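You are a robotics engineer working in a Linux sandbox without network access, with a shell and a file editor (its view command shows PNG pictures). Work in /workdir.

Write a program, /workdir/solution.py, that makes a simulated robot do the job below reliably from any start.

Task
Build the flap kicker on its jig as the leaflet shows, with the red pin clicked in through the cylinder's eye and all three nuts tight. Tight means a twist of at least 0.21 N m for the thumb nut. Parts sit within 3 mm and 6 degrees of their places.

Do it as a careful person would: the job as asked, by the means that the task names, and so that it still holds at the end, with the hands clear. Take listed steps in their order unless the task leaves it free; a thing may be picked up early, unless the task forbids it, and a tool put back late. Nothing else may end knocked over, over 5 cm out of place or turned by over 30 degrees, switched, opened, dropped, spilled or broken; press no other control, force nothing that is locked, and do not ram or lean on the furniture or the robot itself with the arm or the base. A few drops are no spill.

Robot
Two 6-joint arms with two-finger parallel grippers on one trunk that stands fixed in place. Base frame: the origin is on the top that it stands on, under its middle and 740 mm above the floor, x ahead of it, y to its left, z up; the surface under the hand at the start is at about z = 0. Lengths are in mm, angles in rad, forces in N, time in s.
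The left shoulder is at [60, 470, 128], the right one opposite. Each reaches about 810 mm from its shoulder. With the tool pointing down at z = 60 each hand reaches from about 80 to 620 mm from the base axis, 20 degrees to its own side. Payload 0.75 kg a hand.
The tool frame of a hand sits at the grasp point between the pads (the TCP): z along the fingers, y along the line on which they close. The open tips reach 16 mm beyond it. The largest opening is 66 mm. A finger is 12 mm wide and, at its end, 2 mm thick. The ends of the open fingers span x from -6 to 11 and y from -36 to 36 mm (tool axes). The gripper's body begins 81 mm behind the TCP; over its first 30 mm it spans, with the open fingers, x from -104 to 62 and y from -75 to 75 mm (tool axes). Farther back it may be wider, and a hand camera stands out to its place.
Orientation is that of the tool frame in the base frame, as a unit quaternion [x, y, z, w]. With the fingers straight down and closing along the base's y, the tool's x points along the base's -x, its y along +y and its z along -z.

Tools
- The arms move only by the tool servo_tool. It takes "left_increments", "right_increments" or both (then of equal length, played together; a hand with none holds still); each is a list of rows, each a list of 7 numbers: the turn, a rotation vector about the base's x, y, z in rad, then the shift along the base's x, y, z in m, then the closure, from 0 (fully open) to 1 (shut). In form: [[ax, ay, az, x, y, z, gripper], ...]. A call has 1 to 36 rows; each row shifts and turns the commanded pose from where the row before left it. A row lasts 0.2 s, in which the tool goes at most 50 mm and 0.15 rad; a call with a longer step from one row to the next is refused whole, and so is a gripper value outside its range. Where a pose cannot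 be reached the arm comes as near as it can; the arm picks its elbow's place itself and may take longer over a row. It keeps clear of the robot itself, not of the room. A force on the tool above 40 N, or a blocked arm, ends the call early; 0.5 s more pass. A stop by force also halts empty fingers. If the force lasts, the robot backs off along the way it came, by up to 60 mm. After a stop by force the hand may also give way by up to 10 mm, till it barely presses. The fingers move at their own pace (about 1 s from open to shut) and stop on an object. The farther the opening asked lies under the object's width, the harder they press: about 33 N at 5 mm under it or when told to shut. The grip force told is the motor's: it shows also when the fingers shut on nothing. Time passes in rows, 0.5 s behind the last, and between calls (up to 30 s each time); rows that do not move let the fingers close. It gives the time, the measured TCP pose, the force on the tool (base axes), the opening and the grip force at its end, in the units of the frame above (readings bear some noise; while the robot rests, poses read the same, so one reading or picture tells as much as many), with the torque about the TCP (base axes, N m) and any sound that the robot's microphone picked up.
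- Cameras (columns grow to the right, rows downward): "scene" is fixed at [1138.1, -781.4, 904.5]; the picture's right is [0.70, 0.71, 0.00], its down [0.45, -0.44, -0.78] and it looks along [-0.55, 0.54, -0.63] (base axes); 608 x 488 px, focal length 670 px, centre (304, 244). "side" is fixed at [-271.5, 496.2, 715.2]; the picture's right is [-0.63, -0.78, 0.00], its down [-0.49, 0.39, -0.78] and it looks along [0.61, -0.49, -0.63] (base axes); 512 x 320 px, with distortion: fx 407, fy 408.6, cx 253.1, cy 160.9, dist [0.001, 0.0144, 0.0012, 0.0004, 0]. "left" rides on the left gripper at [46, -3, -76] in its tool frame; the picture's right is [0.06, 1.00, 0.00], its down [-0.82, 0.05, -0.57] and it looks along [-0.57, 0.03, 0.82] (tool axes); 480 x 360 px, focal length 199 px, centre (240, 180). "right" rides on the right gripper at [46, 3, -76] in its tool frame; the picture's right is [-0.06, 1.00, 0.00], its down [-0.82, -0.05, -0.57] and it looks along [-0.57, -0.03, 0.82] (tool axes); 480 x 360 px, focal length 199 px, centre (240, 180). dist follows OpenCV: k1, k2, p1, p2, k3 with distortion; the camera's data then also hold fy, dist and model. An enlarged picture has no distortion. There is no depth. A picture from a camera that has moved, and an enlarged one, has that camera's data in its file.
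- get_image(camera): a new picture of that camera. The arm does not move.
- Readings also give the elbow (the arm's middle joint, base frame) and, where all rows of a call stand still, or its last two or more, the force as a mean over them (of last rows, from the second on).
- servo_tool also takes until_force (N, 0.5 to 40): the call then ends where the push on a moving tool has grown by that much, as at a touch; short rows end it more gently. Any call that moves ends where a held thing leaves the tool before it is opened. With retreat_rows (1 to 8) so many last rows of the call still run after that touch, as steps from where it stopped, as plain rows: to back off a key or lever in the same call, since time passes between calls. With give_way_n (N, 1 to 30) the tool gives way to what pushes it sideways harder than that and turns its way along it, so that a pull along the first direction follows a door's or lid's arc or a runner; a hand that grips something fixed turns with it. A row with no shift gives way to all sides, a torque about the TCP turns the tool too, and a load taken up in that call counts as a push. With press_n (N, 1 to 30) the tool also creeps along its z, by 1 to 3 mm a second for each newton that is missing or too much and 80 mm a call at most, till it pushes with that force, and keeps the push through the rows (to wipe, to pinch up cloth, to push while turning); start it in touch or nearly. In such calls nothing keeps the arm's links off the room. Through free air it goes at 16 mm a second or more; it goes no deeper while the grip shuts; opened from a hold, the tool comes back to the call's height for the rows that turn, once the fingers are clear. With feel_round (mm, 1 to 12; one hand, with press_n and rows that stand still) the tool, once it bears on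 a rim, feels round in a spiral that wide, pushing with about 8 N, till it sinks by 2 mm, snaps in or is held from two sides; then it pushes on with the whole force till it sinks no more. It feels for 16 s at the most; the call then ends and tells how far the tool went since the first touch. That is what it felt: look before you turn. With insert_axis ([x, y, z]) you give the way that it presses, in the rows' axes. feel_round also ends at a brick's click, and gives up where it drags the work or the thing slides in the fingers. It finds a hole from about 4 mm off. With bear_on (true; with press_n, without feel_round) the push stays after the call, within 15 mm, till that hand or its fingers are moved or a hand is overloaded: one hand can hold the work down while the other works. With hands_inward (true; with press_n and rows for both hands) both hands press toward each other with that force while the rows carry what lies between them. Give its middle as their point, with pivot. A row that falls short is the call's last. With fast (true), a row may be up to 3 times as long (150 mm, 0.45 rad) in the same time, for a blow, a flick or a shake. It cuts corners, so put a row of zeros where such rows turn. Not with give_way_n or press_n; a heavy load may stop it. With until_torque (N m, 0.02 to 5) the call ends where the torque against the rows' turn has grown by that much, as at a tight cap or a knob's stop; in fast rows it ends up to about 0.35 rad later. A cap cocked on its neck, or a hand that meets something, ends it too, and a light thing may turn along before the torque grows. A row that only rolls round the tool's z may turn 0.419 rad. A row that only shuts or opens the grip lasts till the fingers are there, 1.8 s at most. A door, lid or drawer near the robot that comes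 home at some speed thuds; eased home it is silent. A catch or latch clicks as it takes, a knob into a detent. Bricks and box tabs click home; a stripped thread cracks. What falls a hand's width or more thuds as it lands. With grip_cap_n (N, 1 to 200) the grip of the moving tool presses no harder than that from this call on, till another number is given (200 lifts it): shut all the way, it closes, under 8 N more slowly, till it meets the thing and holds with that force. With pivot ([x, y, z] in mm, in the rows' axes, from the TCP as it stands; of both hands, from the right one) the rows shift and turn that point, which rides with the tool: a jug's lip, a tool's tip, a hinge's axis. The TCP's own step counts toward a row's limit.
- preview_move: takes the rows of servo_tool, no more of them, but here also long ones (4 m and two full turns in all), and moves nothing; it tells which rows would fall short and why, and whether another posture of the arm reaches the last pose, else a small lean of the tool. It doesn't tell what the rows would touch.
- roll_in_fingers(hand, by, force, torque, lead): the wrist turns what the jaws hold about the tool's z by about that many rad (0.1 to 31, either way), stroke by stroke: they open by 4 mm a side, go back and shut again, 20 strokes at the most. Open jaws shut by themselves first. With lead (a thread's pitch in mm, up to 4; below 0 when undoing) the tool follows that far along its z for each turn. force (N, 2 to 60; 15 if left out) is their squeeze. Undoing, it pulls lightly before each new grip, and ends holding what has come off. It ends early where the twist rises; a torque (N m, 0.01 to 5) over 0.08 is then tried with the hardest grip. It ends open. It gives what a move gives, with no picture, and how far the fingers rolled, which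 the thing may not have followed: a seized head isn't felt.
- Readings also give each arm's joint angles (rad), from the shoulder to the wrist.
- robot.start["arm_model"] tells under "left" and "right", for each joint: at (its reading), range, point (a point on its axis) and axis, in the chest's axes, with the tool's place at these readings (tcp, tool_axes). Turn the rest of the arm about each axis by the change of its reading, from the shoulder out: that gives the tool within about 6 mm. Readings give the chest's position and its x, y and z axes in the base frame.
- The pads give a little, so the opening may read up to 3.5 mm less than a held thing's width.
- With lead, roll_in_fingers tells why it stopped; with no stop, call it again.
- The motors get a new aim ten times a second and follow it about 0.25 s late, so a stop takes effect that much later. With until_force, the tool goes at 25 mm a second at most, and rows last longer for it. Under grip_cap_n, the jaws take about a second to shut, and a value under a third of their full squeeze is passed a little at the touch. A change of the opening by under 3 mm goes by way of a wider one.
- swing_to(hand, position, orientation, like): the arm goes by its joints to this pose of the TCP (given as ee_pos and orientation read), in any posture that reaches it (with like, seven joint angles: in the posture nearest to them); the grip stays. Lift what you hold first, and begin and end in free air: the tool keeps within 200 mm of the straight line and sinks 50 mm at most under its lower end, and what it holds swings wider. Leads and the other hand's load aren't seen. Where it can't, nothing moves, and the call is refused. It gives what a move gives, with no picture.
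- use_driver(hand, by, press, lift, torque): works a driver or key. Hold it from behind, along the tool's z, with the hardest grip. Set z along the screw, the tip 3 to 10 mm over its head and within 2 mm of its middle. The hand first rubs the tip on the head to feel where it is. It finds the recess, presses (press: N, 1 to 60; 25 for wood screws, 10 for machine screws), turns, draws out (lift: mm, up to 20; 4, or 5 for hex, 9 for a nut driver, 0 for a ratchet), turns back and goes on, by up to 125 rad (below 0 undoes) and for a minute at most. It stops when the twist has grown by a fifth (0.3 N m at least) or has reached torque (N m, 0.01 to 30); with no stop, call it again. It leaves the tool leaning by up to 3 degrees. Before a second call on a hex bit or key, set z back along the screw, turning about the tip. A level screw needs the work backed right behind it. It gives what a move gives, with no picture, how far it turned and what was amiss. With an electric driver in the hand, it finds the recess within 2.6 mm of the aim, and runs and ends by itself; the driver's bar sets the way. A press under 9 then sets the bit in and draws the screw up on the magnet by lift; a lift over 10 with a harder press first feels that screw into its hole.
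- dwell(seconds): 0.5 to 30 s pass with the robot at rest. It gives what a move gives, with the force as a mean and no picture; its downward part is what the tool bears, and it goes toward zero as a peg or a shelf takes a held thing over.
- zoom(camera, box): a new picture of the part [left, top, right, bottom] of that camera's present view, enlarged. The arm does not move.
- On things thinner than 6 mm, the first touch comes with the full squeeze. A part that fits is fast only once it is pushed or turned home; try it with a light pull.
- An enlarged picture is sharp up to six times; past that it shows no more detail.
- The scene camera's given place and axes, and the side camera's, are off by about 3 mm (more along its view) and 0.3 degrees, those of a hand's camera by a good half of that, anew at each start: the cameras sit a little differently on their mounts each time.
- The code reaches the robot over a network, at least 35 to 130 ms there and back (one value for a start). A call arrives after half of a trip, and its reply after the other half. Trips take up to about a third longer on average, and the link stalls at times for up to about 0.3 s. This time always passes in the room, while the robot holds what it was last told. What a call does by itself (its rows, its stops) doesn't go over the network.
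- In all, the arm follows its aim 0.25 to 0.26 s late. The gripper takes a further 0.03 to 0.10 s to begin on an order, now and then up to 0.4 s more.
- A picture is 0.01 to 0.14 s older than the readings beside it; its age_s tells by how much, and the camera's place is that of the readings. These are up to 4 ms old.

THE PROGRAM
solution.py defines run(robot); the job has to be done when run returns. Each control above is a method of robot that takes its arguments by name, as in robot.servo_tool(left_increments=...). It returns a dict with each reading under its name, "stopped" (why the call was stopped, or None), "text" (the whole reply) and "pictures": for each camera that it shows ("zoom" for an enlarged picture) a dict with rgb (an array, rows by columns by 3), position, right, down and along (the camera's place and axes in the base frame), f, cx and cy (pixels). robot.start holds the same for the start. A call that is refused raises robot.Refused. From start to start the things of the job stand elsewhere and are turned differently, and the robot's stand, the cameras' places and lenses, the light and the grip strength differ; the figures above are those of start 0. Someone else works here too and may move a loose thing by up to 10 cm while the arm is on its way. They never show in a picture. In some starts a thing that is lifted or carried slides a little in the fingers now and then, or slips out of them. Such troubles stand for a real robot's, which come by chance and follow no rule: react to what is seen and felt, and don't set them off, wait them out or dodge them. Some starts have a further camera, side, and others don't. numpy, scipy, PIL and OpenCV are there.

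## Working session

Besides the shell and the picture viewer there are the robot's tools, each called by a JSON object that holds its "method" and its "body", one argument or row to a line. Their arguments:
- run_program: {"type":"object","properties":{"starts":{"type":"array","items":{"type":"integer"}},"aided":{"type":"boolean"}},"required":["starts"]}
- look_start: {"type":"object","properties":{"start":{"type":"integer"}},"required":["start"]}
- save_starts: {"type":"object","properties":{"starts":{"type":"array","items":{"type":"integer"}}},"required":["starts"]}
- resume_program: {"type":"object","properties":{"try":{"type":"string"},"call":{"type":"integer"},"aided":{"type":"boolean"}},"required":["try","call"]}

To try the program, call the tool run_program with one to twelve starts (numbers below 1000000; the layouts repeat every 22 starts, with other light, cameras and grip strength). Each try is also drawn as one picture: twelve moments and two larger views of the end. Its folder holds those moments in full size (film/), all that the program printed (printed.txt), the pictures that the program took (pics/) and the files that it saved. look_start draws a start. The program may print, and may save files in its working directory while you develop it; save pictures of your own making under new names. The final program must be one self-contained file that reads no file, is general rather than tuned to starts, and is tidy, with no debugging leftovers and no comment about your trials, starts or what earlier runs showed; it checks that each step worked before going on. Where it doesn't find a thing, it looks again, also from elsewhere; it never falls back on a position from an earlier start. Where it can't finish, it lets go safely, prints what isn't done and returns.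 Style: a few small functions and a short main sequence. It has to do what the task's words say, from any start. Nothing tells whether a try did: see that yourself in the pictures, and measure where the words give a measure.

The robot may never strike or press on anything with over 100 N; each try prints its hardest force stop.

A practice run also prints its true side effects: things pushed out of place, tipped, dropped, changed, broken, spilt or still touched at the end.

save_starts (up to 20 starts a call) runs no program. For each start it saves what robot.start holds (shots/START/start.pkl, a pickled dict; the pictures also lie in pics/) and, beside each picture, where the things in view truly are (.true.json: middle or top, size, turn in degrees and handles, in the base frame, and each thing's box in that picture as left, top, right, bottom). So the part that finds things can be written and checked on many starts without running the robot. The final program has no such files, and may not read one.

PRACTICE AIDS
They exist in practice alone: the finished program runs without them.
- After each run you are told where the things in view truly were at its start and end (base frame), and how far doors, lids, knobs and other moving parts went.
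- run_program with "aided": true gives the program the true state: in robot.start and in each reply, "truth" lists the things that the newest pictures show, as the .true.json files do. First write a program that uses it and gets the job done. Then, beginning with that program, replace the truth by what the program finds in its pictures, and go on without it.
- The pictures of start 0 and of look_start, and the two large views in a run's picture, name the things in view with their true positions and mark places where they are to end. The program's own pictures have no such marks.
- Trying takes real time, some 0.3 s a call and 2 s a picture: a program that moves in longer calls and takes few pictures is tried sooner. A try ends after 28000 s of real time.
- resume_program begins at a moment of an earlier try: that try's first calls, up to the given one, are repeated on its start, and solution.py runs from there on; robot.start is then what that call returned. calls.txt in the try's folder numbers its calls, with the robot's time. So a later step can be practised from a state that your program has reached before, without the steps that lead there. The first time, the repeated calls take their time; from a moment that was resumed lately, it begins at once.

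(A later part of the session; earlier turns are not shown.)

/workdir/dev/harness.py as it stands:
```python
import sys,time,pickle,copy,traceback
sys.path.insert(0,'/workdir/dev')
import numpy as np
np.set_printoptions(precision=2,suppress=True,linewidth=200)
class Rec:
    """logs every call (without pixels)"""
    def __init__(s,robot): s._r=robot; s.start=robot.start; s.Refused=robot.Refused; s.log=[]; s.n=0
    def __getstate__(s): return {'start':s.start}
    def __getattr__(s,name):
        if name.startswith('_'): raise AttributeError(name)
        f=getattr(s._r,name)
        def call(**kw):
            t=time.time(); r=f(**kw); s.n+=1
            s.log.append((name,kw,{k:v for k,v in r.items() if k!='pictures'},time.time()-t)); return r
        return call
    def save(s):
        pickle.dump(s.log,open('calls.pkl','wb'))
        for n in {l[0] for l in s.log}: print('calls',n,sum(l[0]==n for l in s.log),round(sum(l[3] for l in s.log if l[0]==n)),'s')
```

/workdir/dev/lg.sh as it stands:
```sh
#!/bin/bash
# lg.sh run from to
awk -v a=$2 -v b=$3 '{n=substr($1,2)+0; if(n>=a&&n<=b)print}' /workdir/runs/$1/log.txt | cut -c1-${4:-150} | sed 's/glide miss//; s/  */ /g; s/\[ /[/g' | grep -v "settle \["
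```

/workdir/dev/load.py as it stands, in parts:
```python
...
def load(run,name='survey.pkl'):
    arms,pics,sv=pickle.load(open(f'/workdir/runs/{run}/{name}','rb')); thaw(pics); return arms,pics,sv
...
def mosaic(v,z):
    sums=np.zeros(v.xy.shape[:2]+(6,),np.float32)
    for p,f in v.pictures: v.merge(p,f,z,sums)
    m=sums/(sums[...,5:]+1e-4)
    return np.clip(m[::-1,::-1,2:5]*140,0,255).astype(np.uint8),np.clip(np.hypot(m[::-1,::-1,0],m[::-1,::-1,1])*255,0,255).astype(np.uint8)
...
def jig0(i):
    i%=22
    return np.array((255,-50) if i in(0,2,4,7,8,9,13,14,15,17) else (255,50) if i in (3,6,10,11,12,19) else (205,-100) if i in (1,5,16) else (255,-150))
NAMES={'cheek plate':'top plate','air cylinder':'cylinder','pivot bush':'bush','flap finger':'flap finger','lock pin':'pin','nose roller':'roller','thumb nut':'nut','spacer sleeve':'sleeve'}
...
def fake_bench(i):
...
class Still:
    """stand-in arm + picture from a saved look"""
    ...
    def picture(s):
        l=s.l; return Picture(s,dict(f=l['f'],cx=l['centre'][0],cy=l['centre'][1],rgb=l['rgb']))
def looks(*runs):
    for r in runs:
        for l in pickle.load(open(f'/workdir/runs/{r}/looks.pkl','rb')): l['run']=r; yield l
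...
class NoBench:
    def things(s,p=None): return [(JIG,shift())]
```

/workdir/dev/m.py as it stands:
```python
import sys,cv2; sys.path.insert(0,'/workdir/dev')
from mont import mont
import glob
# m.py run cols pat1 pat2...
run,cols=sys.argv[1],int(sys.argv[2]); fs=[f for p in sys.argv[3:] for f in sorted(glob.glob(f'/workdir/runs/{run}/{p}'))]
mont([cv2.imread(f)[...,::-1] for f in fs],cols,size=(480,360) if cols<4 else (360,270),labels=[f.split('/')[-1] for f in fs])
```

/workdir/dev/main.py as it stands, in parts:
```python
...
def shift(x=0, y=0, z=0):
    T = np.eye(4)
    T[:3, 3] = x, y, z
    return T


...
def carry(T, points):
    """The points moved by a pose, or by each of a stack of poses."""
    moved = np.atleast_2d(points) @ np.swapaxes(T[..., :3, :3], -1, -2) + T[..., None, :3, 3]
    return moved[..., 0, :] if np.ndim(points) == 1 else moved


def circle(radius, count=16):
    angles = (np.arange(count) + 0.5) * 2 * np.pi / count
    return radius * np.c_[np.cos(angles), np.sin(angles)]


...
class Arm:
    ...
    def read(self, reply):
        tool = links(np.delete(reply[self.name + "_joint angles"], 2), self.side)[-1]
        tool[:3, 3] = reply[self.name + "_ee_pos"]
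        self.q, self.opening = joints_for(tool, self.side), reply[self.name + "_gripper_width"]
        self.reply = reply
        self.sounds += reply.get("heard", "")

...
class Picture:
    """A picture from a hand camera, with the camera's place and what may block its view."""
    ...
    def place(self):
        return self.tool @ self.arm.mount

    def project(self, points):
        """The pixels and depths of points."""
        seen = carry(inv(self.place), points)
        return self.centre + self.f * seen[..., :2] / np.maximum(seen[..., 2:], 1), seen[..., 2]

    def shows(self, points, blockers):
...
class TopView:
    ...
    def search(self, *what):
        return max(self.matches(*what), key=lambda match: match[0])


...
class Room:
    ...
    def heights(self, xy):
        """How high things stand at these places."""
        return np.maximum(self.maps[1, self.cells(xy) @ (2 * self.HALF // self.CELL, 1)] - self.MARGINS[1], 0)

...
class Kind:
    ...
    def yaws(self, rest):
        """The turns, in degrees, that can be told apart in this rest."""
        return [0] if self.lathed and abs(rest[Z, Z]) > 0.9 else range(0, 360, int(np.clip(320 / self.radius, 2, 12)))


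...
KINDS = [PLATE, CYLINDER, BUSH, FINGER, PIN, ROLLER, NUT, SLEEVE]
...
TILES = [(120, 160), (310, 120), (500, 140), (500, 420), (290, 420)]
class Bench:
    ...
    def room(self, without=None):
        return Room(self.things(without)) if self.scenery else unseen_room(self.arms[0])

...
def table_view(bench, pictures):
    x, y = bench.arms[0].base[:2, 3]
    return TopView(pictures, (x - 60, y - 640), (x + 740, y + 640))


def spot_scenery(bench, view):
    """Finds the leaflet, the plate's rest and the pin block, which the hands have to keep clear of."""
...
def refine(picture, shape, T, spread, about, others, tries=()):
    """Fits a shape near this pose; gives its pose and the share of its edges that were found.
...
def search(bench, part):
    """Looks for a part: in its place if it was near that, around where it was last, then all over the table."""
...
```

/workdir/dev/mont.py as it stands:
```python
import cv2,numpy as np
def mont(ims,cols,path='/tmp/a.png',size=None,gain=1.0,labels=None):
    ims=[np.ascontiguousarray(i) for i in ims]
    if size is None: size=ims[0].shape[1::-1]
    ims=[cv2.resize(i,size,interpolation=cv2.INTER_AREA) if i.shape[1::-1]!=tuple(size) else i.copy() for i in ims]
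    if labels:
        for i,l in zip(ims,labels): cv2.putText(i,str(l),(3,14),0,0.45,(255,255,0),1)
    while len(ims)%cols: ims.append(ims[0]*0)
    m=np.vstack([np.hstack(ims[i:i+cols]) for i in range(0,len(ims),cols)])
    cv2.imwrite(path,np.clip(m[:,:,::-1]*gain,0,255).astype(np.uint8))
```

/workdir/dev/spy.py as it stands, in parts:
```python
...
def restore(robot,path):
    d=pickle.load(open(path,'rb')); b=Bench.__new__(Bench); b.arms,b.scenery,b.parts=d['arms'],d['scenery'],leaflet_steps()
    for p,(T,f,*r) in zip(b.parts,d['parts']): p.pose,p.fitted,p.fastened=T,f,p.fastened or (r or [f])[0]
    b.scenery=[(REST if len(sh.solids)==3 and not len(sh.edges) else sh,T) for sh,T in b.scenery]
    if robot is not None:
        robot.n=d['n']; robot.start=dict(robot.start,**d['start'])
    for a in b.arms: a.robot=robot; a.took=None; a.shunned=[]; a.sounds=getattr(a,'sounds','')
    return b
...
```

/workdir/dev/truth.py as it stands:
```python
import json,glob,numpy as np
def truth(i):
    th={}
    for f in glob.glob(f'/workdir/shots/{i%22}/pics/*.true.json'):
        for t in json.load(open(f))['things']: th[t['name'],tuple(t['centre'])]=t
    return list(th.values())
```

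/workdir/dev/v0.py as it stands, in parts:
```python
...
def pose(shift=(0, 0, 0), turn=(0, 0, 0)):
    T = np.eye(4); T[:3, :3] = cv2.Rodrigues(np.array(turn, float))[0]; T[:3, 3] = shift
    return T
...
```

View /tmp/a.png

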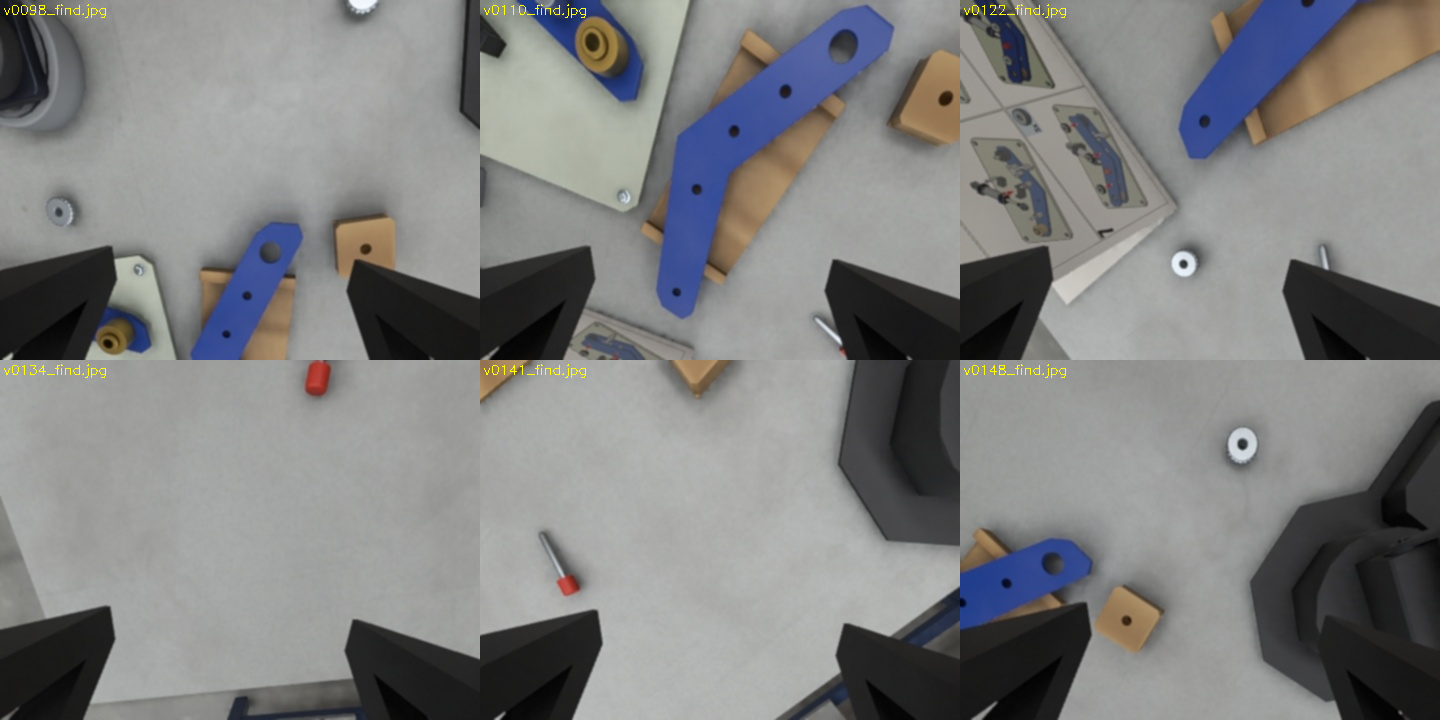

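```bash
cd /workdir; python3 - <<'E'
exec(open('/workdir/dev/load.py').read())
P=np.array([237-205,-518+100,20.])
L=[l for l in looks('032_start23') if l['who']=='find']
out=[]
for l in L:
    p=Still(l).picture(); px,d=p.project(P[None]); ok=p.shows(P[None],[(p.gripper,p.tool)])[0]
    if np.all(px>0) and np.all(px<p.size): out.append((l['n'],px.round()[0],ok,round(d[0])))
print(len(L),out)
E
ls runs/032_start23/pics/*zoom.png | head -24 | xargs -n1 basename | tr '\n' ' '; python3 dev/m.py 032_start23 3 pics/017_zoom.png pics/019_zoom.png pics/022_zoom.png pics/025_zoom.png pics/027_zoom.png pics/029_zoom.png
```

```text
128 [(388, array([123., 116.]), np.True_, 321), (467, array([167.,  24.]), np.True_, 299), (659, array([ 20., 293.]), np.False_, 351), (684, array([111., 146.]), np.True_, 331), (948, array([129.,  86.]), np.True_, 311), (1225, array([ 33., 297.]), np.False_, 354), (1246, array([158., 162.]), np.True_, 337), (1446, array([137.,  88.]), np.True_, 299), (1620, array([119.,  96.]), np.True_, 302)]
007_zoom.png 010_zoom.png 014_zoom.png 017_zoom.png 019_zoom.png 022_zoom.png 025_zoom.png 027_zoom.png 029_zoom.png 032_zoom.png 038_zoom.png 041_zoom.png 043_zoom.png 046_zoom.png 048_zoom.png 051_zoom.png 053_zoom.png 055_zoom.png 058_zoom.png 060_zoom.png 065_zoom.png 074_zoom.png 075_zoom.png 085_zoom.png 
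```

View /tmp/a.png

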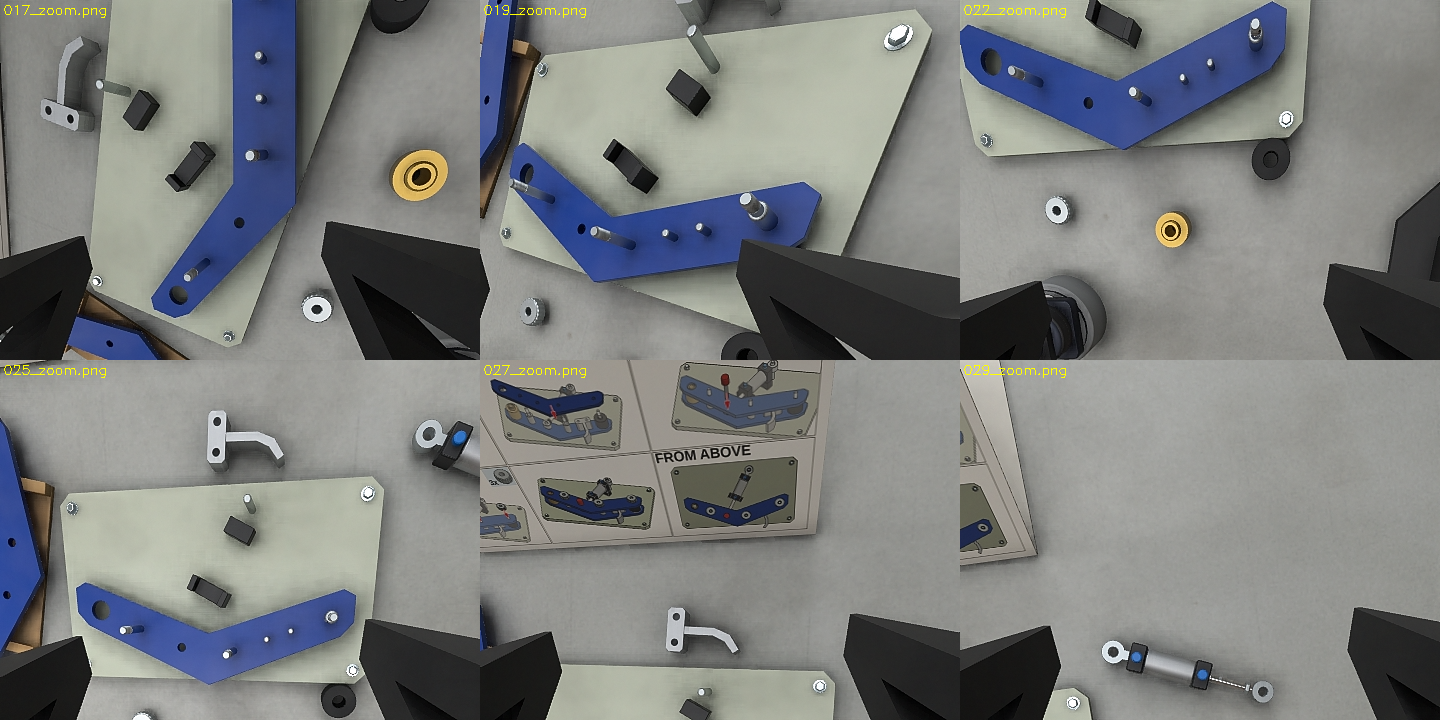

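```bash
cd /workdir; python3 dev/m.py 032_start23 3 pics/032_zoom.png v0388_find.jpg v0467_find.jpg v0684_find.jpg v0948_find.jpg v1246_find.jpg; dev/lg.sh 032_start23 388 398 | cut -c1-110 | head -24
```

```text
[388 t505] guesses [0.98, 0.92, 0.87, 0.86, 0.83, 0.81, 0.81, 0.8, 0.77, 0.76]
[389 t505] see_loose found 0.61 rot [0. 0. 0.] xyz [0.84 0.83 0.03]
[389 t505] see_loose found 0.61 rot [0. 0.83 0.31] xyz [-0.03 -0.08 0.18]
[390 t505] see_loose found 0.36 rot [0. -0. -0.] xyz [1.91 -0.52 -0.03]
[390 t505] see_loose found 0.38 rot [4.14 0.45 -0. ] xyz [-0.18 -0.34 -0.97]
[391 t505] see_loose found 0.33 rot [0. -0. -4.65] xyz [0.34 1.84 -0.03]
[391 t505] see_loose found 0.38 rot [0.58 -0.03 0.21] xyz [1. 1.88 -0.98]
[392 t505] see_loose found 0.44 rot [-0. -0. -0.12] xyz [-1.91 0.77 -0.02]
[392 t505] see_loose found 0.47 rot [0.06 -2.23 -0.8 ] xyz [0.21 -0.08 0.16]
[393 t505] see_loose found 0.45 rot [-0. 0. -3.92] xyz [0.46 -2.95 -0. ]
[393 t505] see_loose found 0.40 rot [-0.33 3.04 -6.85] xyz [1.38 0.76 4.67]
[394 t505] see_loose found 0.34 rot [-0. -0. 12.02] xyz [-1.09 -2.03 0.03]
[394 t505] see_loose found 0.39 rot [-0.02 -1. -0.39] xyz [-4.29 -0.04 0.11]
[395 t505] see_loose found 0.16 rot [0. 0. -5.09] xyz [3.82 -0.61 -0. ]
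[395 t505] see_loose found 0.22 rot [-0.18 0.14 -16.35] xyz [-2.24 1. -0.65]
[396 t505] see_loose found 0.25 rot [-0.01 0. 13.42] xyz [0.32 4.54 0.01]
[396 t505] see_loose found 0.40 rot [2.48 -0.79 6.47] xyz [3.1 3.49 1.23]
[397 t505] see_loose found 0.16 rot [0. -0. 0.65] xyz [0.05 -1.33 -0.01]
[397 t505] see_loose found 0.22 rot [-0.05 -0.15 -10.95] xyz [-5.03 1.03 -0.46]
[398 t505] see_loose found 0.42 rot [-0. -0. 6.43] xyz [-0.31 -1.1 -0. ]
[398 t505] see_loose found 0.44 rot [-0.44 -0.4 -0.7 ] xyz [-0.52 0.4 -0.83]
[398 t505] FIND (array([44., -161., 20.]), array([-1., 0., -0.]))
```

View /tmp/a.png

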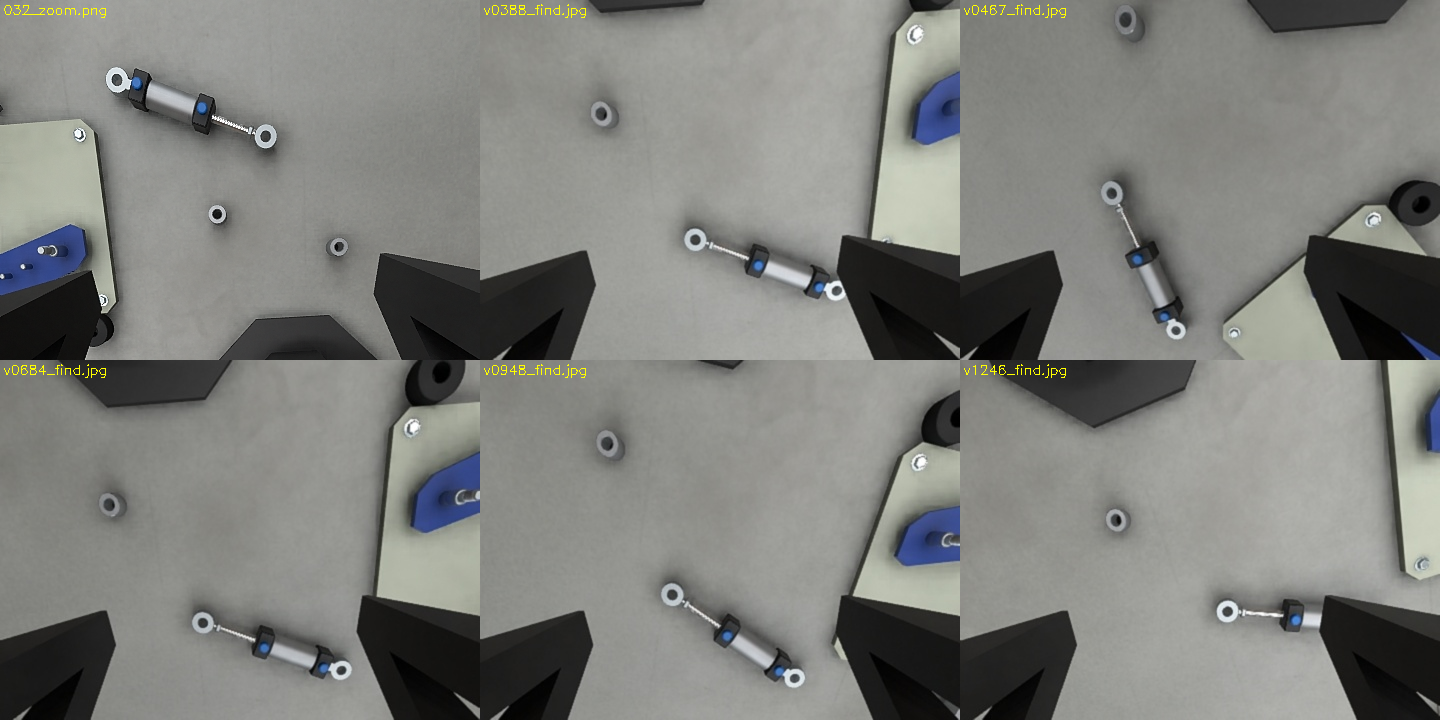

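```bash
cd /workdir; python3 - <<'E'
exec(open('/workdir/dev/load.py').read())
import glob,spy
for r in sorted(glob.glob('/workdir/runs/028_*')+glob.glob('/workdir/runs/032_*')):
    i=int(r.split('start')[1]); b=spy.restore(None,r+'/ck0.pkl'); f=fake_bench(i%22); s=''
    for p in b.parts:
        if p.pose is None: s+=f' {p.kind.name}:None'; continue
        d=[norm(carry(p.pose,p.kind.middle)[:2]-carry(q.pose,q.kind.middle)[:2]) for q in f.parts if q.kind is p.kind and q.pose is not None]
        if not d or min(d)>12: s+=f' {p.kind.name}:{(p.pose[:2,3]+jig0(i)).round()}'
    print(i,s,[(len(sh.solids),(T[:2,3]+jig0(i)).round()) for sh,T in b.scenery][2:])
E
```

```text
34  [(1, array([246., 437.]))]
35  [(1, array([251., 335.]))]
36  [(1, array([249., 335.]))]
37  [(1, array([250., 335.]))]
38  [(1, array([201., 285.]))]
39  [(1, array([251., 335.]))]
40  [(1, array([251., 235.]))]
41  [(1, array([247., 437.]))]
22  [(1, array([250., 336.]))]
23  sleeve:None pin:[417. 332.] nut:[ 236. -518.] [(1, array([198., 284.]))]
24  [(1, array([252., 335.]))]
25  [(1, array([250., 436.]))]
26  [(1, array([250., 334.]))]
27  [(1, array([201., 285.]))]
28  [(1, array([249., 436.]))]
29  [(1, array([247., 338.]))]
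30  [(1, array([249., 337.]))]
31  [(1, array([251., 335.]))]
32  sleeve:None [(1, array([251., 435.]))]
33  [(1, array([245., 437.]))]
```

```bash
cd /workdir; dev/lg.sh 032_start33 0 9999 | grep -B9 -A3 "TROUBLE the left arm was stopped" | grep -v "torque" | cut -c1-200 | head -30; for s in 22 33; do echo; dev/lg.sh 032_start$s 0 9999 | grep -B7 -A14 "did not close on the flap" | cut -c1-140; done; echo;  dev/lg.sh 032_start26 0 9999 | grep -B24 -A3 "has not clicked" | cut -c1-120
```

```text
[279 t516] SEATED True 3.5
[279 t516] CHECKPOINT 8
[279 t516] MOVE nut left w 29.4 tilt 15 15 [-41. 39. 0.] [32. 76. 72.] True
[281 t522] see_loose found 0.92 rot [0. -0. -0.] xyz [1. -2.67 -0.23]
[282 t524] approach [-0.7 -0.3 -0.3] z 43.0 F [-0. -1. 3.]
[283 t526] approach [-0.4 -0.1 -0.5] z 28.3 F [-1. -0. 3.]
[284 t527] approach [0.3 0.2 0.1] z 20.2 F [-0. -0. 3.]
[285 t529] grip 0 -> 27.9 30.8
[287 t533] reply {'stopped': 'stopped in row 11 (left hand): the held thing left the tool; the commanded pose is now the measured one', 'heard': 'thud
[287 t533] TROUBLE the left arm was stopped: stopped in row 11 (left hand): the held thing left the tool; the commanded pose is now the measured one
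[288 t535] reply {'heard': 'thud'}
[288 t535] grip 42.4 -> 42.5 0.1
[292 t540] <genexpr> found 0.12 rot [-0.03 0.05 0. ] xyz [0.7 0.44 -0.75]

[146 t243] MOVE flap finger right w 7.7 tilt 0 0 [-97. 41. 0.] [27. -76. 30.] True
[148 t247] see_loose found 0.41 rot [0.01 -0. -0.27] xyz [-0.33 -3.56 -0. ]
[148 t247] see_loose found 0.95 rot [-0.34 -0.75 0.21] xyz [-0.91 -7.62 0.17]
[149 t249] approach [1.5 -0.7 1.2] z 49.8 F [1. 1. 2.]
[150 t251] approach [0.2 -0.4 -0.3] z 33.4 F [0. 1. 3.]
[151 t252] approach [-0.7 -0.3 0.3] z 24.9 F [1. 2. 3.]
[152 t254] grip 0 -> 0.0 25.7
[152 t254] TROUBLE the fingers did not close on the flap finger
[153 t255] grip 12.0 -> 11.9 0.0
[157 t260] guesses [1.4, 1.17, 0.99, 0.99, 0.94, 0.91, 0.9, 0.9, 0.88, 0.87]
[158 t260] see_loose found 0.92 rot [-0.03 0.04 0.86] xyz [-1.39 -2.78 -0.46]
[159 t260] see_loose found 0.65 rot [-0.02 0.06 0.17] xyz [-0.02 -0.16 -0.11]
[159 t260] FIND (array([-98., -21., -0.]), array([0., -0., 1.]))
[161 t277] guesses [1.37, 1.16, 0.95, 0.92, 0.89, 0.88, 0.87, 0.84, 0.83, 0.83]
[162 t277] see_loose found 0.93 rot [0.05 -0.08 0.63] xyz [0.17 0.61 0.64]
[163 t277] see_loose found 0.64 rot [0.02 -0.09 0.01] xyz [0.05 0.09 0.17]
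[163 t277] see_loose found 0.67 rot [1.9 -0.06 0.13] xyz [-0. 0.24 -0.24]
[163 t277] FIND (array([-96., -19., 1.]), array([-0., 0., 1.]))
[163 t277] MOVE flap finger right w 7.7 tilt 0 0 [-96. -19. 1.] [27. -76. 30.] True
[165 t287] see_loose found 0.95 rot [0.02 0.03 -0.06] xyz [-0.01 0.01 -0.23]
[166 t289] approach [-0.5 0.3 0.1] z 48.5 F [0. 1. 2.]
[167 t291] approach [0.2 -0.1 -0.7] z 32.7 F [1. 2. 3.]

[147 t269] CHECKPOINT 4
[147 t269] MOVE flap finger right w 7.7 tilt 20 20 [198. -36. 0.] [27. -76. 30.] True
[149 t273] see_loose found 0.87 rot [-0.01 -0.01 -3.24] xyz [0.67 -0.73 0.94]
[150 t274] approach [1. -1. -2.5] z 45.4 F [1. 0. 2.]
[151 t276] approach [-0.7 -1.1 -3. ] z 30.8 F [-8. -10. 1.]
[152 t278] approach [-0.8 0. -1.3] z 24.0 F [-8. -10. 0.]
[153 t279] grip 0 -> 0.0 23.7
[153 t279] TROUBLE the fingers did not close on the flap finger
[154 t281] grip 12.0 -> 12.1 0.0
[158 t287] guesses [1.39, 1.17, 0.98, 0.95, 0.92, 0.88, 0.87, 0.86, 0.86, 0.86]
[159 t287] see_loose found 0.88 rot [-0.04 -0.01 -0.89] xyz [0.19 0.02 0.57]
[160 t287] see_loose found 0.65 rot [-0.02 0. -0.01] xyz [-0.05 -0.06 0.35]
[160 t287] see_loose found 0.64 rot [-0.28 0.33 -0.02] xyz [-0.48 -0.46 2.01]
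[160 t287] FIND (array([200., -93., 1.]), array([0., -0., 1.]))
[162 t303] guesses [1.36, 1.16, 0.96, 0.94, 0.88, 0.87, 0.86, 0.85, 0.84, 0.84]
[163 t303] see_loose found 0.92 rot [0.01 0.02 -0.69] xyz [0.63 -0.11 1.4 ]
[164 t303] see_loose found 0.70 rot [0.01 -0.03 -0.3 ] xyz [-0.06 0.04 0.61]
[164 t303] FIND (array([200., -94., 1.]), array([-0., 0., 1.]))
[164 t303] MOVE flap finger right w 7.7 tilt 5 5 [200. -94. 1.] [27. -76. 30.] True
[167 t316] see_loose found 0.92 rot [0.09 0.02 0.01] xyz [0.07 -0.19 0.44]
[168 t318] approach [0.1 1.5 2.6] z 52.0 F [1. 2. 3.]
[169 t320] approach [1.2 -0.8 -0.4] z 34.1 F [2. 0. 2.]

[250 t435] <genexpr> found 0.37 rot [-0.06 -0.01 0. ] xyz [-0.33 -0.14 -0.88]
[250 t435] <genexpr> found 0.38 rot [-0.21 0.17 -0. ] xyz [-0.07 -0.15 2.11]
[250 t435] <genexpr> found 0.97 rot [0.08 0.45 -0. ] xyz [0.18 -0.35 1.5 ]
[250 t435] SEATED True 20.0
[254 t446] see_assembly found 0.87 rot [0.04 -0. -0.01] xyz [0.2 0.49 0.27]
[255 t448] grip 0 -> 0.0 23.0
[256 t449] approach [1.5 3. -0.8] z 135.9 F [1. 2. 2.]
[257 t451] approach [0.7 0.4 0.7] z 128.4 F [0. 2. 2.]
[258 t452] press_pin [0.4 -0.2 0.6] z 121.3 F [2. 4. 5.]
[259 t453] press_pin [0.7 0.7 3.2] z 119.9 F [3. 5. 9.]
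[260 t454] press_pin [0.5 0.6 4.4] z 117.1 F [2. 3. 9.]
[261 t455] press_pin [0.2 0.3 5.2] z 113.9 F [2. 3. 9.]
[262 t456] press_pin [-0.2 0.6 7.7] z 112.4 F [1. 0. 10.]
[263 t457] press_pin [-0.5 0.8 8.4] z 109.1 F [1. 2. 10.]
[264 t458] press_pin [-0.5 0.6 8.6] z 105.3 F [0. 0. 10.]
[265 t459] reply {'heard': 'snap'}
[265 t459] press_pin [-0.4 0.9 8.9] z 101.6 F [1. 1. 9.]
[266 t461] press_pin [-0.9 -1.7 -2.7] z 148.9 F [-0. 0. -4.]
[267 t463] grip 66 -> 65.7 0.0
[268 t463] <genexpr> found 0.87 rot [-0.44 -0.05 -0. ] xyz [-0.55 0.06 2.92]
[268 t463] <genexpr> found 0.90 rot [0.2 -0.17 -0. ] xyz [-0.69 -0.36 -2.24]
[268 t463] <genexpr> found 0.56 rot [-0.19 0.34 -0. ] xyz [-0.83 -0.81 -5.82]
[268 t463] <genexpr> found 0.30 rot [0.13 0.33 0. ] xyz [-0.63 -0.37 -1.31]
[268 t463] SEATED True 4.3
[268 t463] TROUBLE the pin has not clicked in
[269 t465] grip 77.7 -> 65.7 0.0
[273 t471] <genexpr> found 0.91 rot [-0.37 0.08 0. ] xyz [0.66 -0.6 2.74]
[273 t471] <genexpr> found 0.92 rot [-0.24 -0.07 0. ] xyz [0.57 -0.95 -2.71]
```

View /workdir/runs/032_start33/film.png

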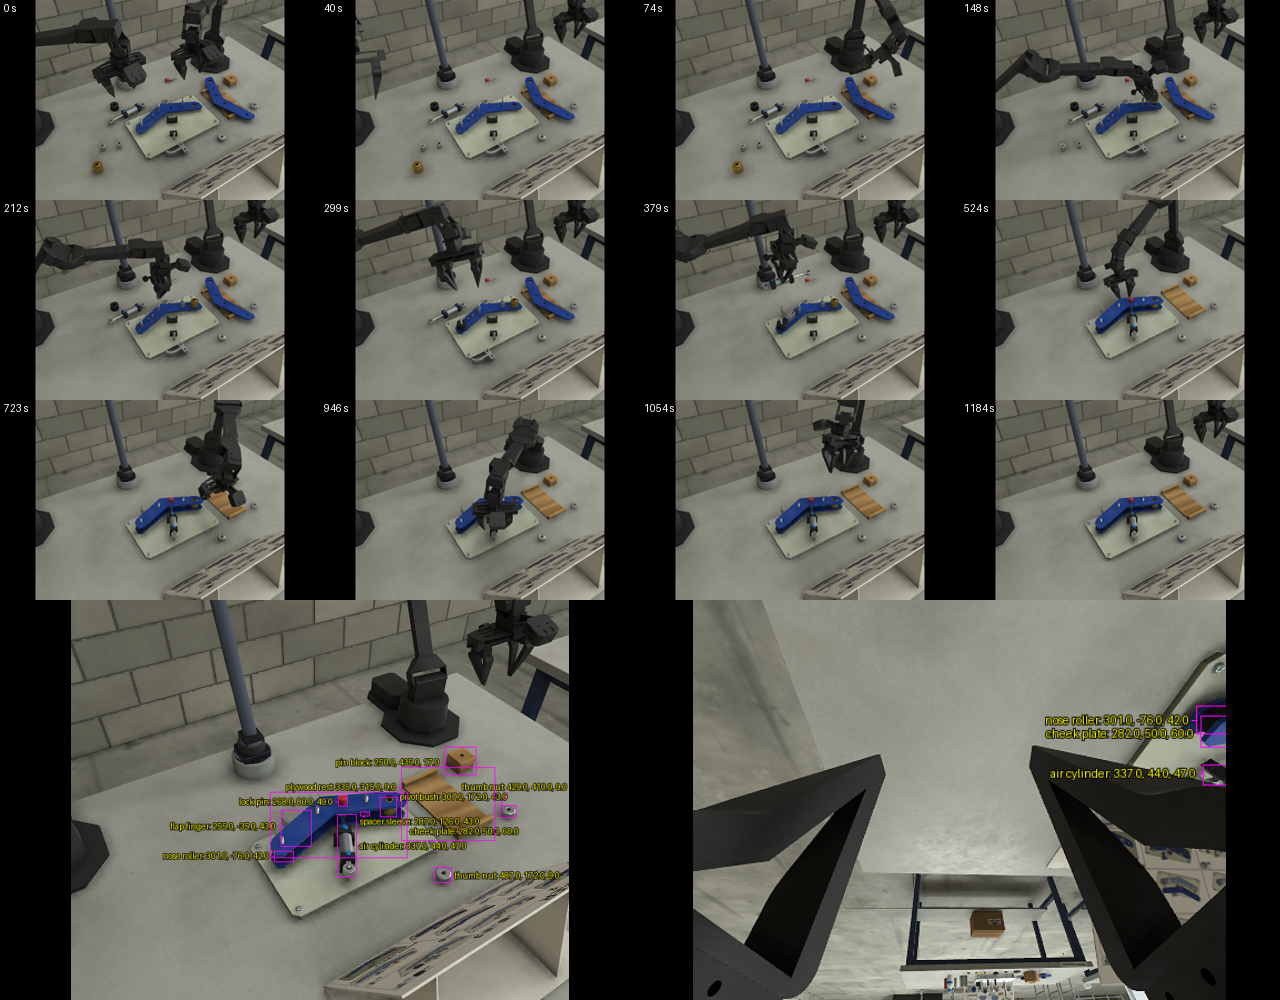

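```bash
cd /workdir; cat >> dev/load.py <<'E'
def survey_of(run):
    """bench (calibrated arms, nothing known) and the survey pictures of a run"""
    import spy,glob,json
    from PIL import Image
    d=f'/workdir/runs/{run}'; b=spy.restore(None,d+'/ck0.pkl'); n=pickle.load(open(d+'/ck0.pkl','rb'))['n']
    C=pickle.load(open(d+'/calls.pkl','rb'))[:n]; files=sorted(glob.glob(d+'/pics/*_zoom.png'),key=lambda f:int(f.split('/')[-1].split('_')[0])); k=0; shots={'right':[],'left':[]}
    for name,kw,r,t in C:
        if name=='zoom':
            arm=b.arms[kw['camera']=='left']; j=json.load(open(files[k][:-3]+'json')); j['rgb']=np.array(Image.open(files[k]))[...,:3]; k+=1
            arm.read(last[arm.name]); shots[arm.name].append(Picture(arm,j))
        elif name in('servo_tool','swing_to'):
            last=locals().get('last',{}); last[kw['hand'] if 'hand' in kw else 'left' if 'left_increments' in kw else 'right']=r
    m=len(TILES) if int(run[:3])>32 else 5
    b.scenery=[]
    for p in b.parts: p.pose=None
    return b,shots['right'][-m:]+shots['left'][-m:]
E
cat > dev/t_cov.py <<'E'
exec(open('/workdir/dev/load.py').read())
pts=[]
for i in range(20):
    for t in truth(i):
        if t['name'] in NAMES: pts.append(t['centre'][:2])
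pts=np.array(pts); print(len(pts),pts.min(0),pts.max(0))
ims=[]
for run in ('032_start23','032_start32','032_start28'):
    b,P=survey_of(run); v=table_view(b,P); im,_=mosaic(v,15); im=im.copy(); base=b.arms[0].base
    for x,y in pts:
        q=carry(base,(x,y,0)); i,j=((q[:2]-v.xy[0,0])/v.cell); cv2.circle(im,(int(im.shape[1]-j),int(im.shape[0]-i)),2,(255,0,0),-1)
    ims.append(im)
cv2.imwrite('/tmp/a.png',np.vstack(ims)[...,::-1])
E
OMP_NUM_THREADS=1 python3 dev/t_cov.py
```

```text
220 [   9. -518.] [621. 563.]
```

View /tmp/a.png

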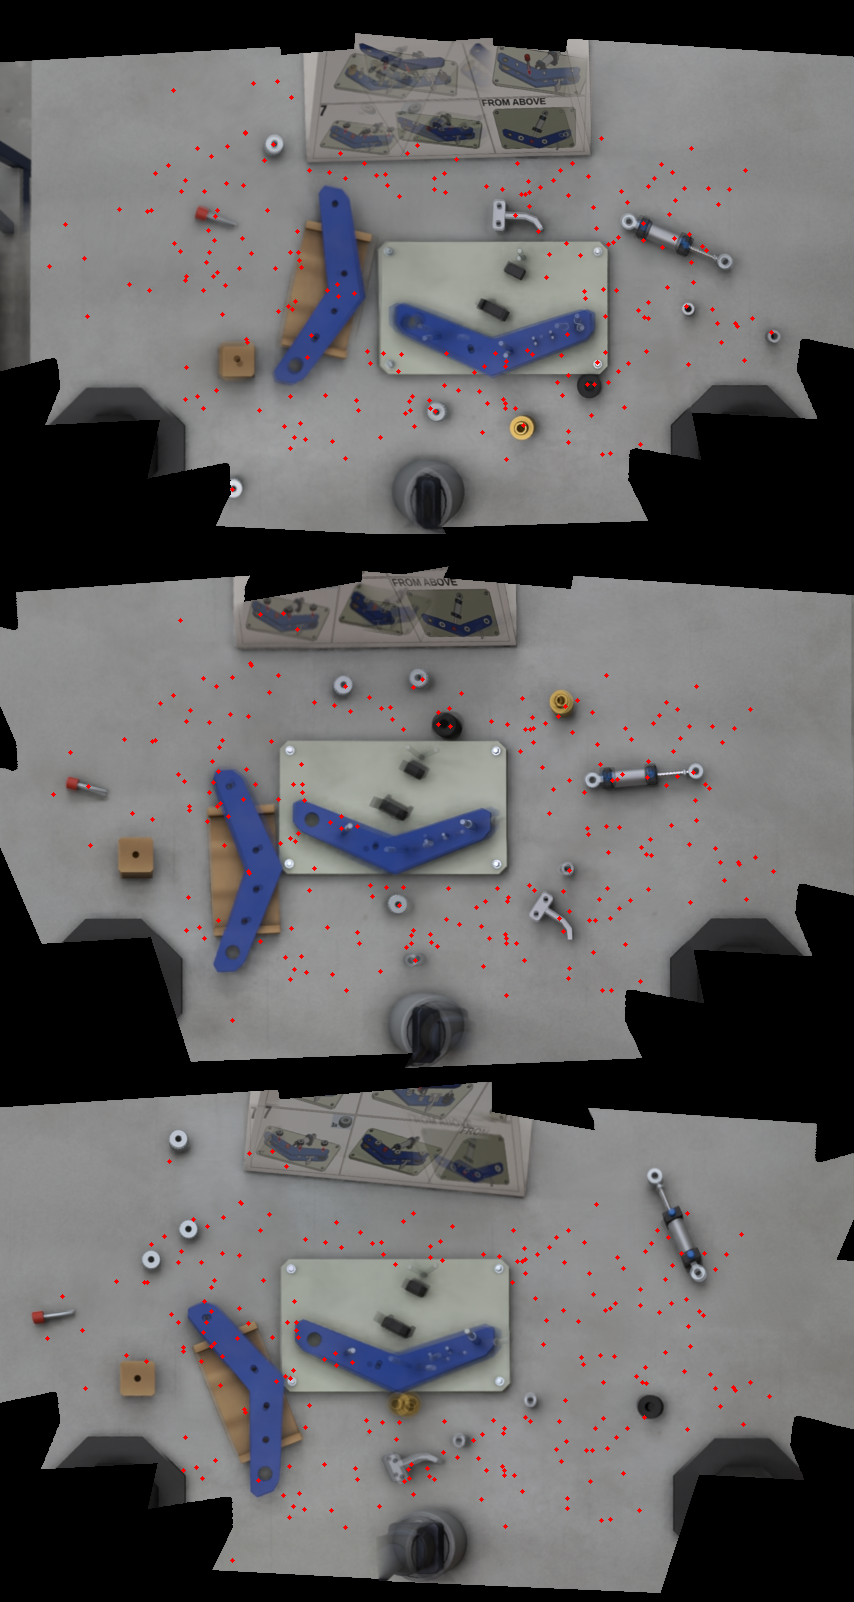

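```bash
cd /workdir; cat > dev/t_spot.py <<'E'
exec(open('/workdir/dev/load.py').read())
import glob
def share(b,P,kind,T):
    m=carry(T,kind.middle)
    def worth(p):
        r=p.place[:3,3]-m; return p.shows(carry(T,kind.skin),[(p.gripper,p.tool)]).mean()*(r[2]/norm(r))**3
    out=[]
    for p in sorted(P,key=worth,reverse=True)[:2]:
        if worth(p)<0.2: continue
        yaw=5/kind.radius if len(kind.yaws(T))>1 else 0.003
        out.append(refine(p,kind.shape,T,(0.003,0.003,yaw,4,4,0.8),shift(*m),b.things(),(3,4))[1])
    return out
runs=[r.split('/')[-1] for a in sys.argv[1:] for r in sorted(glob.glob('/workdir/runs/'+a))]
for run in runs:
    i=int(run.split('start')[1]); b,P=survey_of(run); v=table_view(b,P); f=fake_bench(i%22); spot_scenery(b,v); s=f'{i}:'
    for kind in KINDS[1:]:
        rest=kind.rests[0]; mine=[p for p in b.parts if p.kind is kind]; s+=' '+kind.name.split()[-1][:3]; block=np.ones(v.xy.shape[:2],bool)
        for k in range(len(mine)+1):
            score,T=v.search(kind.shape,rest,kind.yaws(rest),(b.room().heights(v.xy)==0)&block)
            d=[norm(carry(T,kind.middle)[:2]-carry(q.pose,kind.middle)[:2]) for q in f.parts if q.kind is kind and q.pose is not None]
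            true=not d or min(d)<12
            s+=f" {'T' if true else 'f'}{score*100:.0f}/"+','.join(f'{x*100:.0f}' for x in share(b,P,kind,T))
            free=[p for p in mine if p.pose is None]
            if true and free: free[0].pose=T
            else: block&=norm(v.xy-T[:2,3],axis=-1)>15
    print(s,flush=True)
E
export OMP_NUM_THREADS=1; (python3 dev/t_spot.py '028_*' '032_start2[23]' > /tmp/s0.txt 2>&1 &); python3 dev/t_spot.py '032_start2[4-9]' '032_start3*' > /tmp/s1.txt 2>&1; sleep 15; cat /tmp/s0.txt /tmp/s1.txt
```

```text
34: cyl T114/80,79 f46/21,27 bus T130/93,97 f62/47 fin T131/96,94 f92/34,43 pin T114/94,97 f56/71,62 rol T132/94,99 f83/49 nut T146/94 T145/94 T136/95,90 f83/59,57 sle T144/97,98 T142/98,98 f80/54,63
35: cyl T123/77,74 f56/37,38 bus T122/93,89 f65/59 fin T124/85,87 f84/45,38 pin T106/88,92 f56/55,68 rol T134/85,98 f67/54,63 nut T144/86,79 T136/88,91 T130/85,78 f92/65,62 sle T141/89,96 T137/94,89 f75/32,37
36: cyl T115/78 f53/41 bus T128/97,99 f62/43 fin T127/96,89 f83/39,46 pin T108/98,86 f51/0 rol T136/99 f58/49 nut T146/96 T145/97,95 T143/97,95 f109/64 sle T145/99 T136/99,99 f80/69,53
37: cyl T113/71,77 f52/33,32 bus T124/98,95 f66/48,65 fin T137/92,93 T86/99,63 pin T120/91 f51/50 rol T131/97 f55/63,57 nut T139/93,83 T133/84,83 T126/87,75 f107/73,76 sle T142/89,98 T142/98,97 f76/42,40
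38: cyl T115/70,75 f50/26,26 bus T125/98,100 f59/44,46 fin T136/94,96 f94/25,25 pin T104/90,92 f59/66,68 rol T134/99 f75/49,56 nut T144/88,92 T144/94,88 T144/97,89 f88/54,76 sle T144/98,96 T136/88,98 f74/27
39: cyl T114/72,85 f57/37,30 bus T125/94,96 f60/43 fin T138/95,86 f92/26,21 pin T96/86,72 f60/61,57 rol T132/100,99 f56/53,56 nut T145/92,94 T140/82,64 T133/81,81 f103/71 sle T142/97 T139/98,98 f78/54,47
40: cyl T117/79,75 f52/34,42 bus T128/97,100 f58/52 fin T139/97 f94/26 pin T101/67,66 f68/65,77 rol T133/99,99 f71/37,50 nut T146/100,96 T146/99,97 T145/95,96 f93/69 sle T143/97 T138/98 f89/64,19
41: cyl T112/75,79 f50/24,25 bus T129/98,99 f63/45 fin T139/87,91 f94/33,34 pin T104/95,97 f56/58,70 rol T136/99,99 f68/54 nut T147/97 T144/94,97 T118/91,91 f95/72,63 sle T141/90,97 T138/95,97 f91/54,41
22: cyl T111/77 f53/43 bus T128/98 f54/46 fin T116/97,93 T88/65,97 pin T100/83,89 f49/79,59 rol T131/97,94 f59/44,50 nut T145/99,87 T140/94,97 T138/74,98 f95/72 sle T144/98,91 T141/98 f72/49,53
23: cyl T114/82,80 f54/25,32 bus T133/100 f64/50 fin T130/95,96 f92/40,36 pin f99/81,82 f61/73,71 rol T131/97,99 f70/23 nut T133/97,91 T129/94,85 f117/77 T106/90 sle T145/96 T144/97 f73/24
24: cyl T107/72,71 f53/33,34 bus T121/96,91 f61/49 fin T129/91,85 f87/37,33 pin T102/93 f70/85 rol T126/98,94 f85/50 nut T142/90 T138/87,78 T119/81,87 f105/94 sle T136/94 T124/97,97 f74/43,54
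25: cyl T119/73,73 f55/49,49 bus T127/99,97 f64/44,63 fin T132/97,94 f91/30,48 pin T103/85 f67/64 rol T131/97,99 f79/54,68 nut T146/91,98 T145/95 T145/93 f115/77 sle T143/96 T127/97,98 f81/53
26: cyl T107/79,81 f49/30,34 bus T122/96,95 f56/40,44 fin T113/89,94 f82/28,23 pin T96/92,82 T61/74,64 rol T133/97,93 f69/29 nut T143/98,90 T139/92,85 T128/82,95 f97/81,70 sle T131/97,98 T125/98,99 f75/53,64
27: cyl T113/78,75 f51/20,27 bus T118/96,94 f59/32 fin T133/90,92 T86/45 pin T105/99 f47/50 rol T134/98 f79/43 nut T140/82,89 T138/81,91 T135/94,85 f97/59 sle T139/99 T124/96,97 f84/27
28: cyl T101/71,80 f55/37,38 bus T125/98,97 f58/50,55 fin T132/96,97 f88/40,45 pin T103/83,97 f68/66,85 rol T128/97,99 f75/56,50 nut T146/98,94 T146/95,94 T145/95,97 f92/57,67 sle T139/95,97 T133/98,98 f76/50,77
29: cyl T117/76,80 f52/28,28 bus T131/100 f59/47 fin T131/92,95 f97/25,52 pin T86/87,88 f52/61,76 rol T129/95,98 f67/55,47 nut T143/82,92 T141/93,96 T135/90,99 f97/70,75 sle T143/97,98 T143/100,99 f77/56,66
30: cyl T110/69,72 f57/46,43 bus T123/96 f51/46,45 fin T138/95,94 f93/32,31 pin T101/77,95 f54/76,72 rol T129/97 f67/48,43 nut T141/85,87 T140/91,87 T139/87,91 f93/78,68 sle T142/98,94 T137/96,97 f79/58,61
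31: cyl T117/71,86 f47/32,21 bus T127/99,100 f61/52,46 fin T134/88,88 f95/32,27 pin T104/83,84 f49/61,65 rol T133/90,98 f80/57,52 nut T145/88 T143/96,100 T143/97,98 f103/66,69 sle T141/86,97 T124/98,95 f88/52,23
32: cyl T112/75,77 f55/36,34 bus T130/99,97 f62/45 fin T131/97,98 f94/31,36 pin T103/73,81 f65/52,57 rol T131/98,99 f80/55 nut T143/91 T136/95,73 T122/89,80 f93/80,60 sle T140/100,97 T101/88,98 f71/51,5
33: cyl T107/75,76 f48/48,41 bus T121/97,94 f60/55,53 fin T111/93,93 f82/45 pin T115/96 f56/60 rol T129/96,99 f75/56,64 nut T139/82,79 T137/92,94 T126/87,95 f98/73,63 sle T138/97,92 T128/98,98 f80/51,59
```

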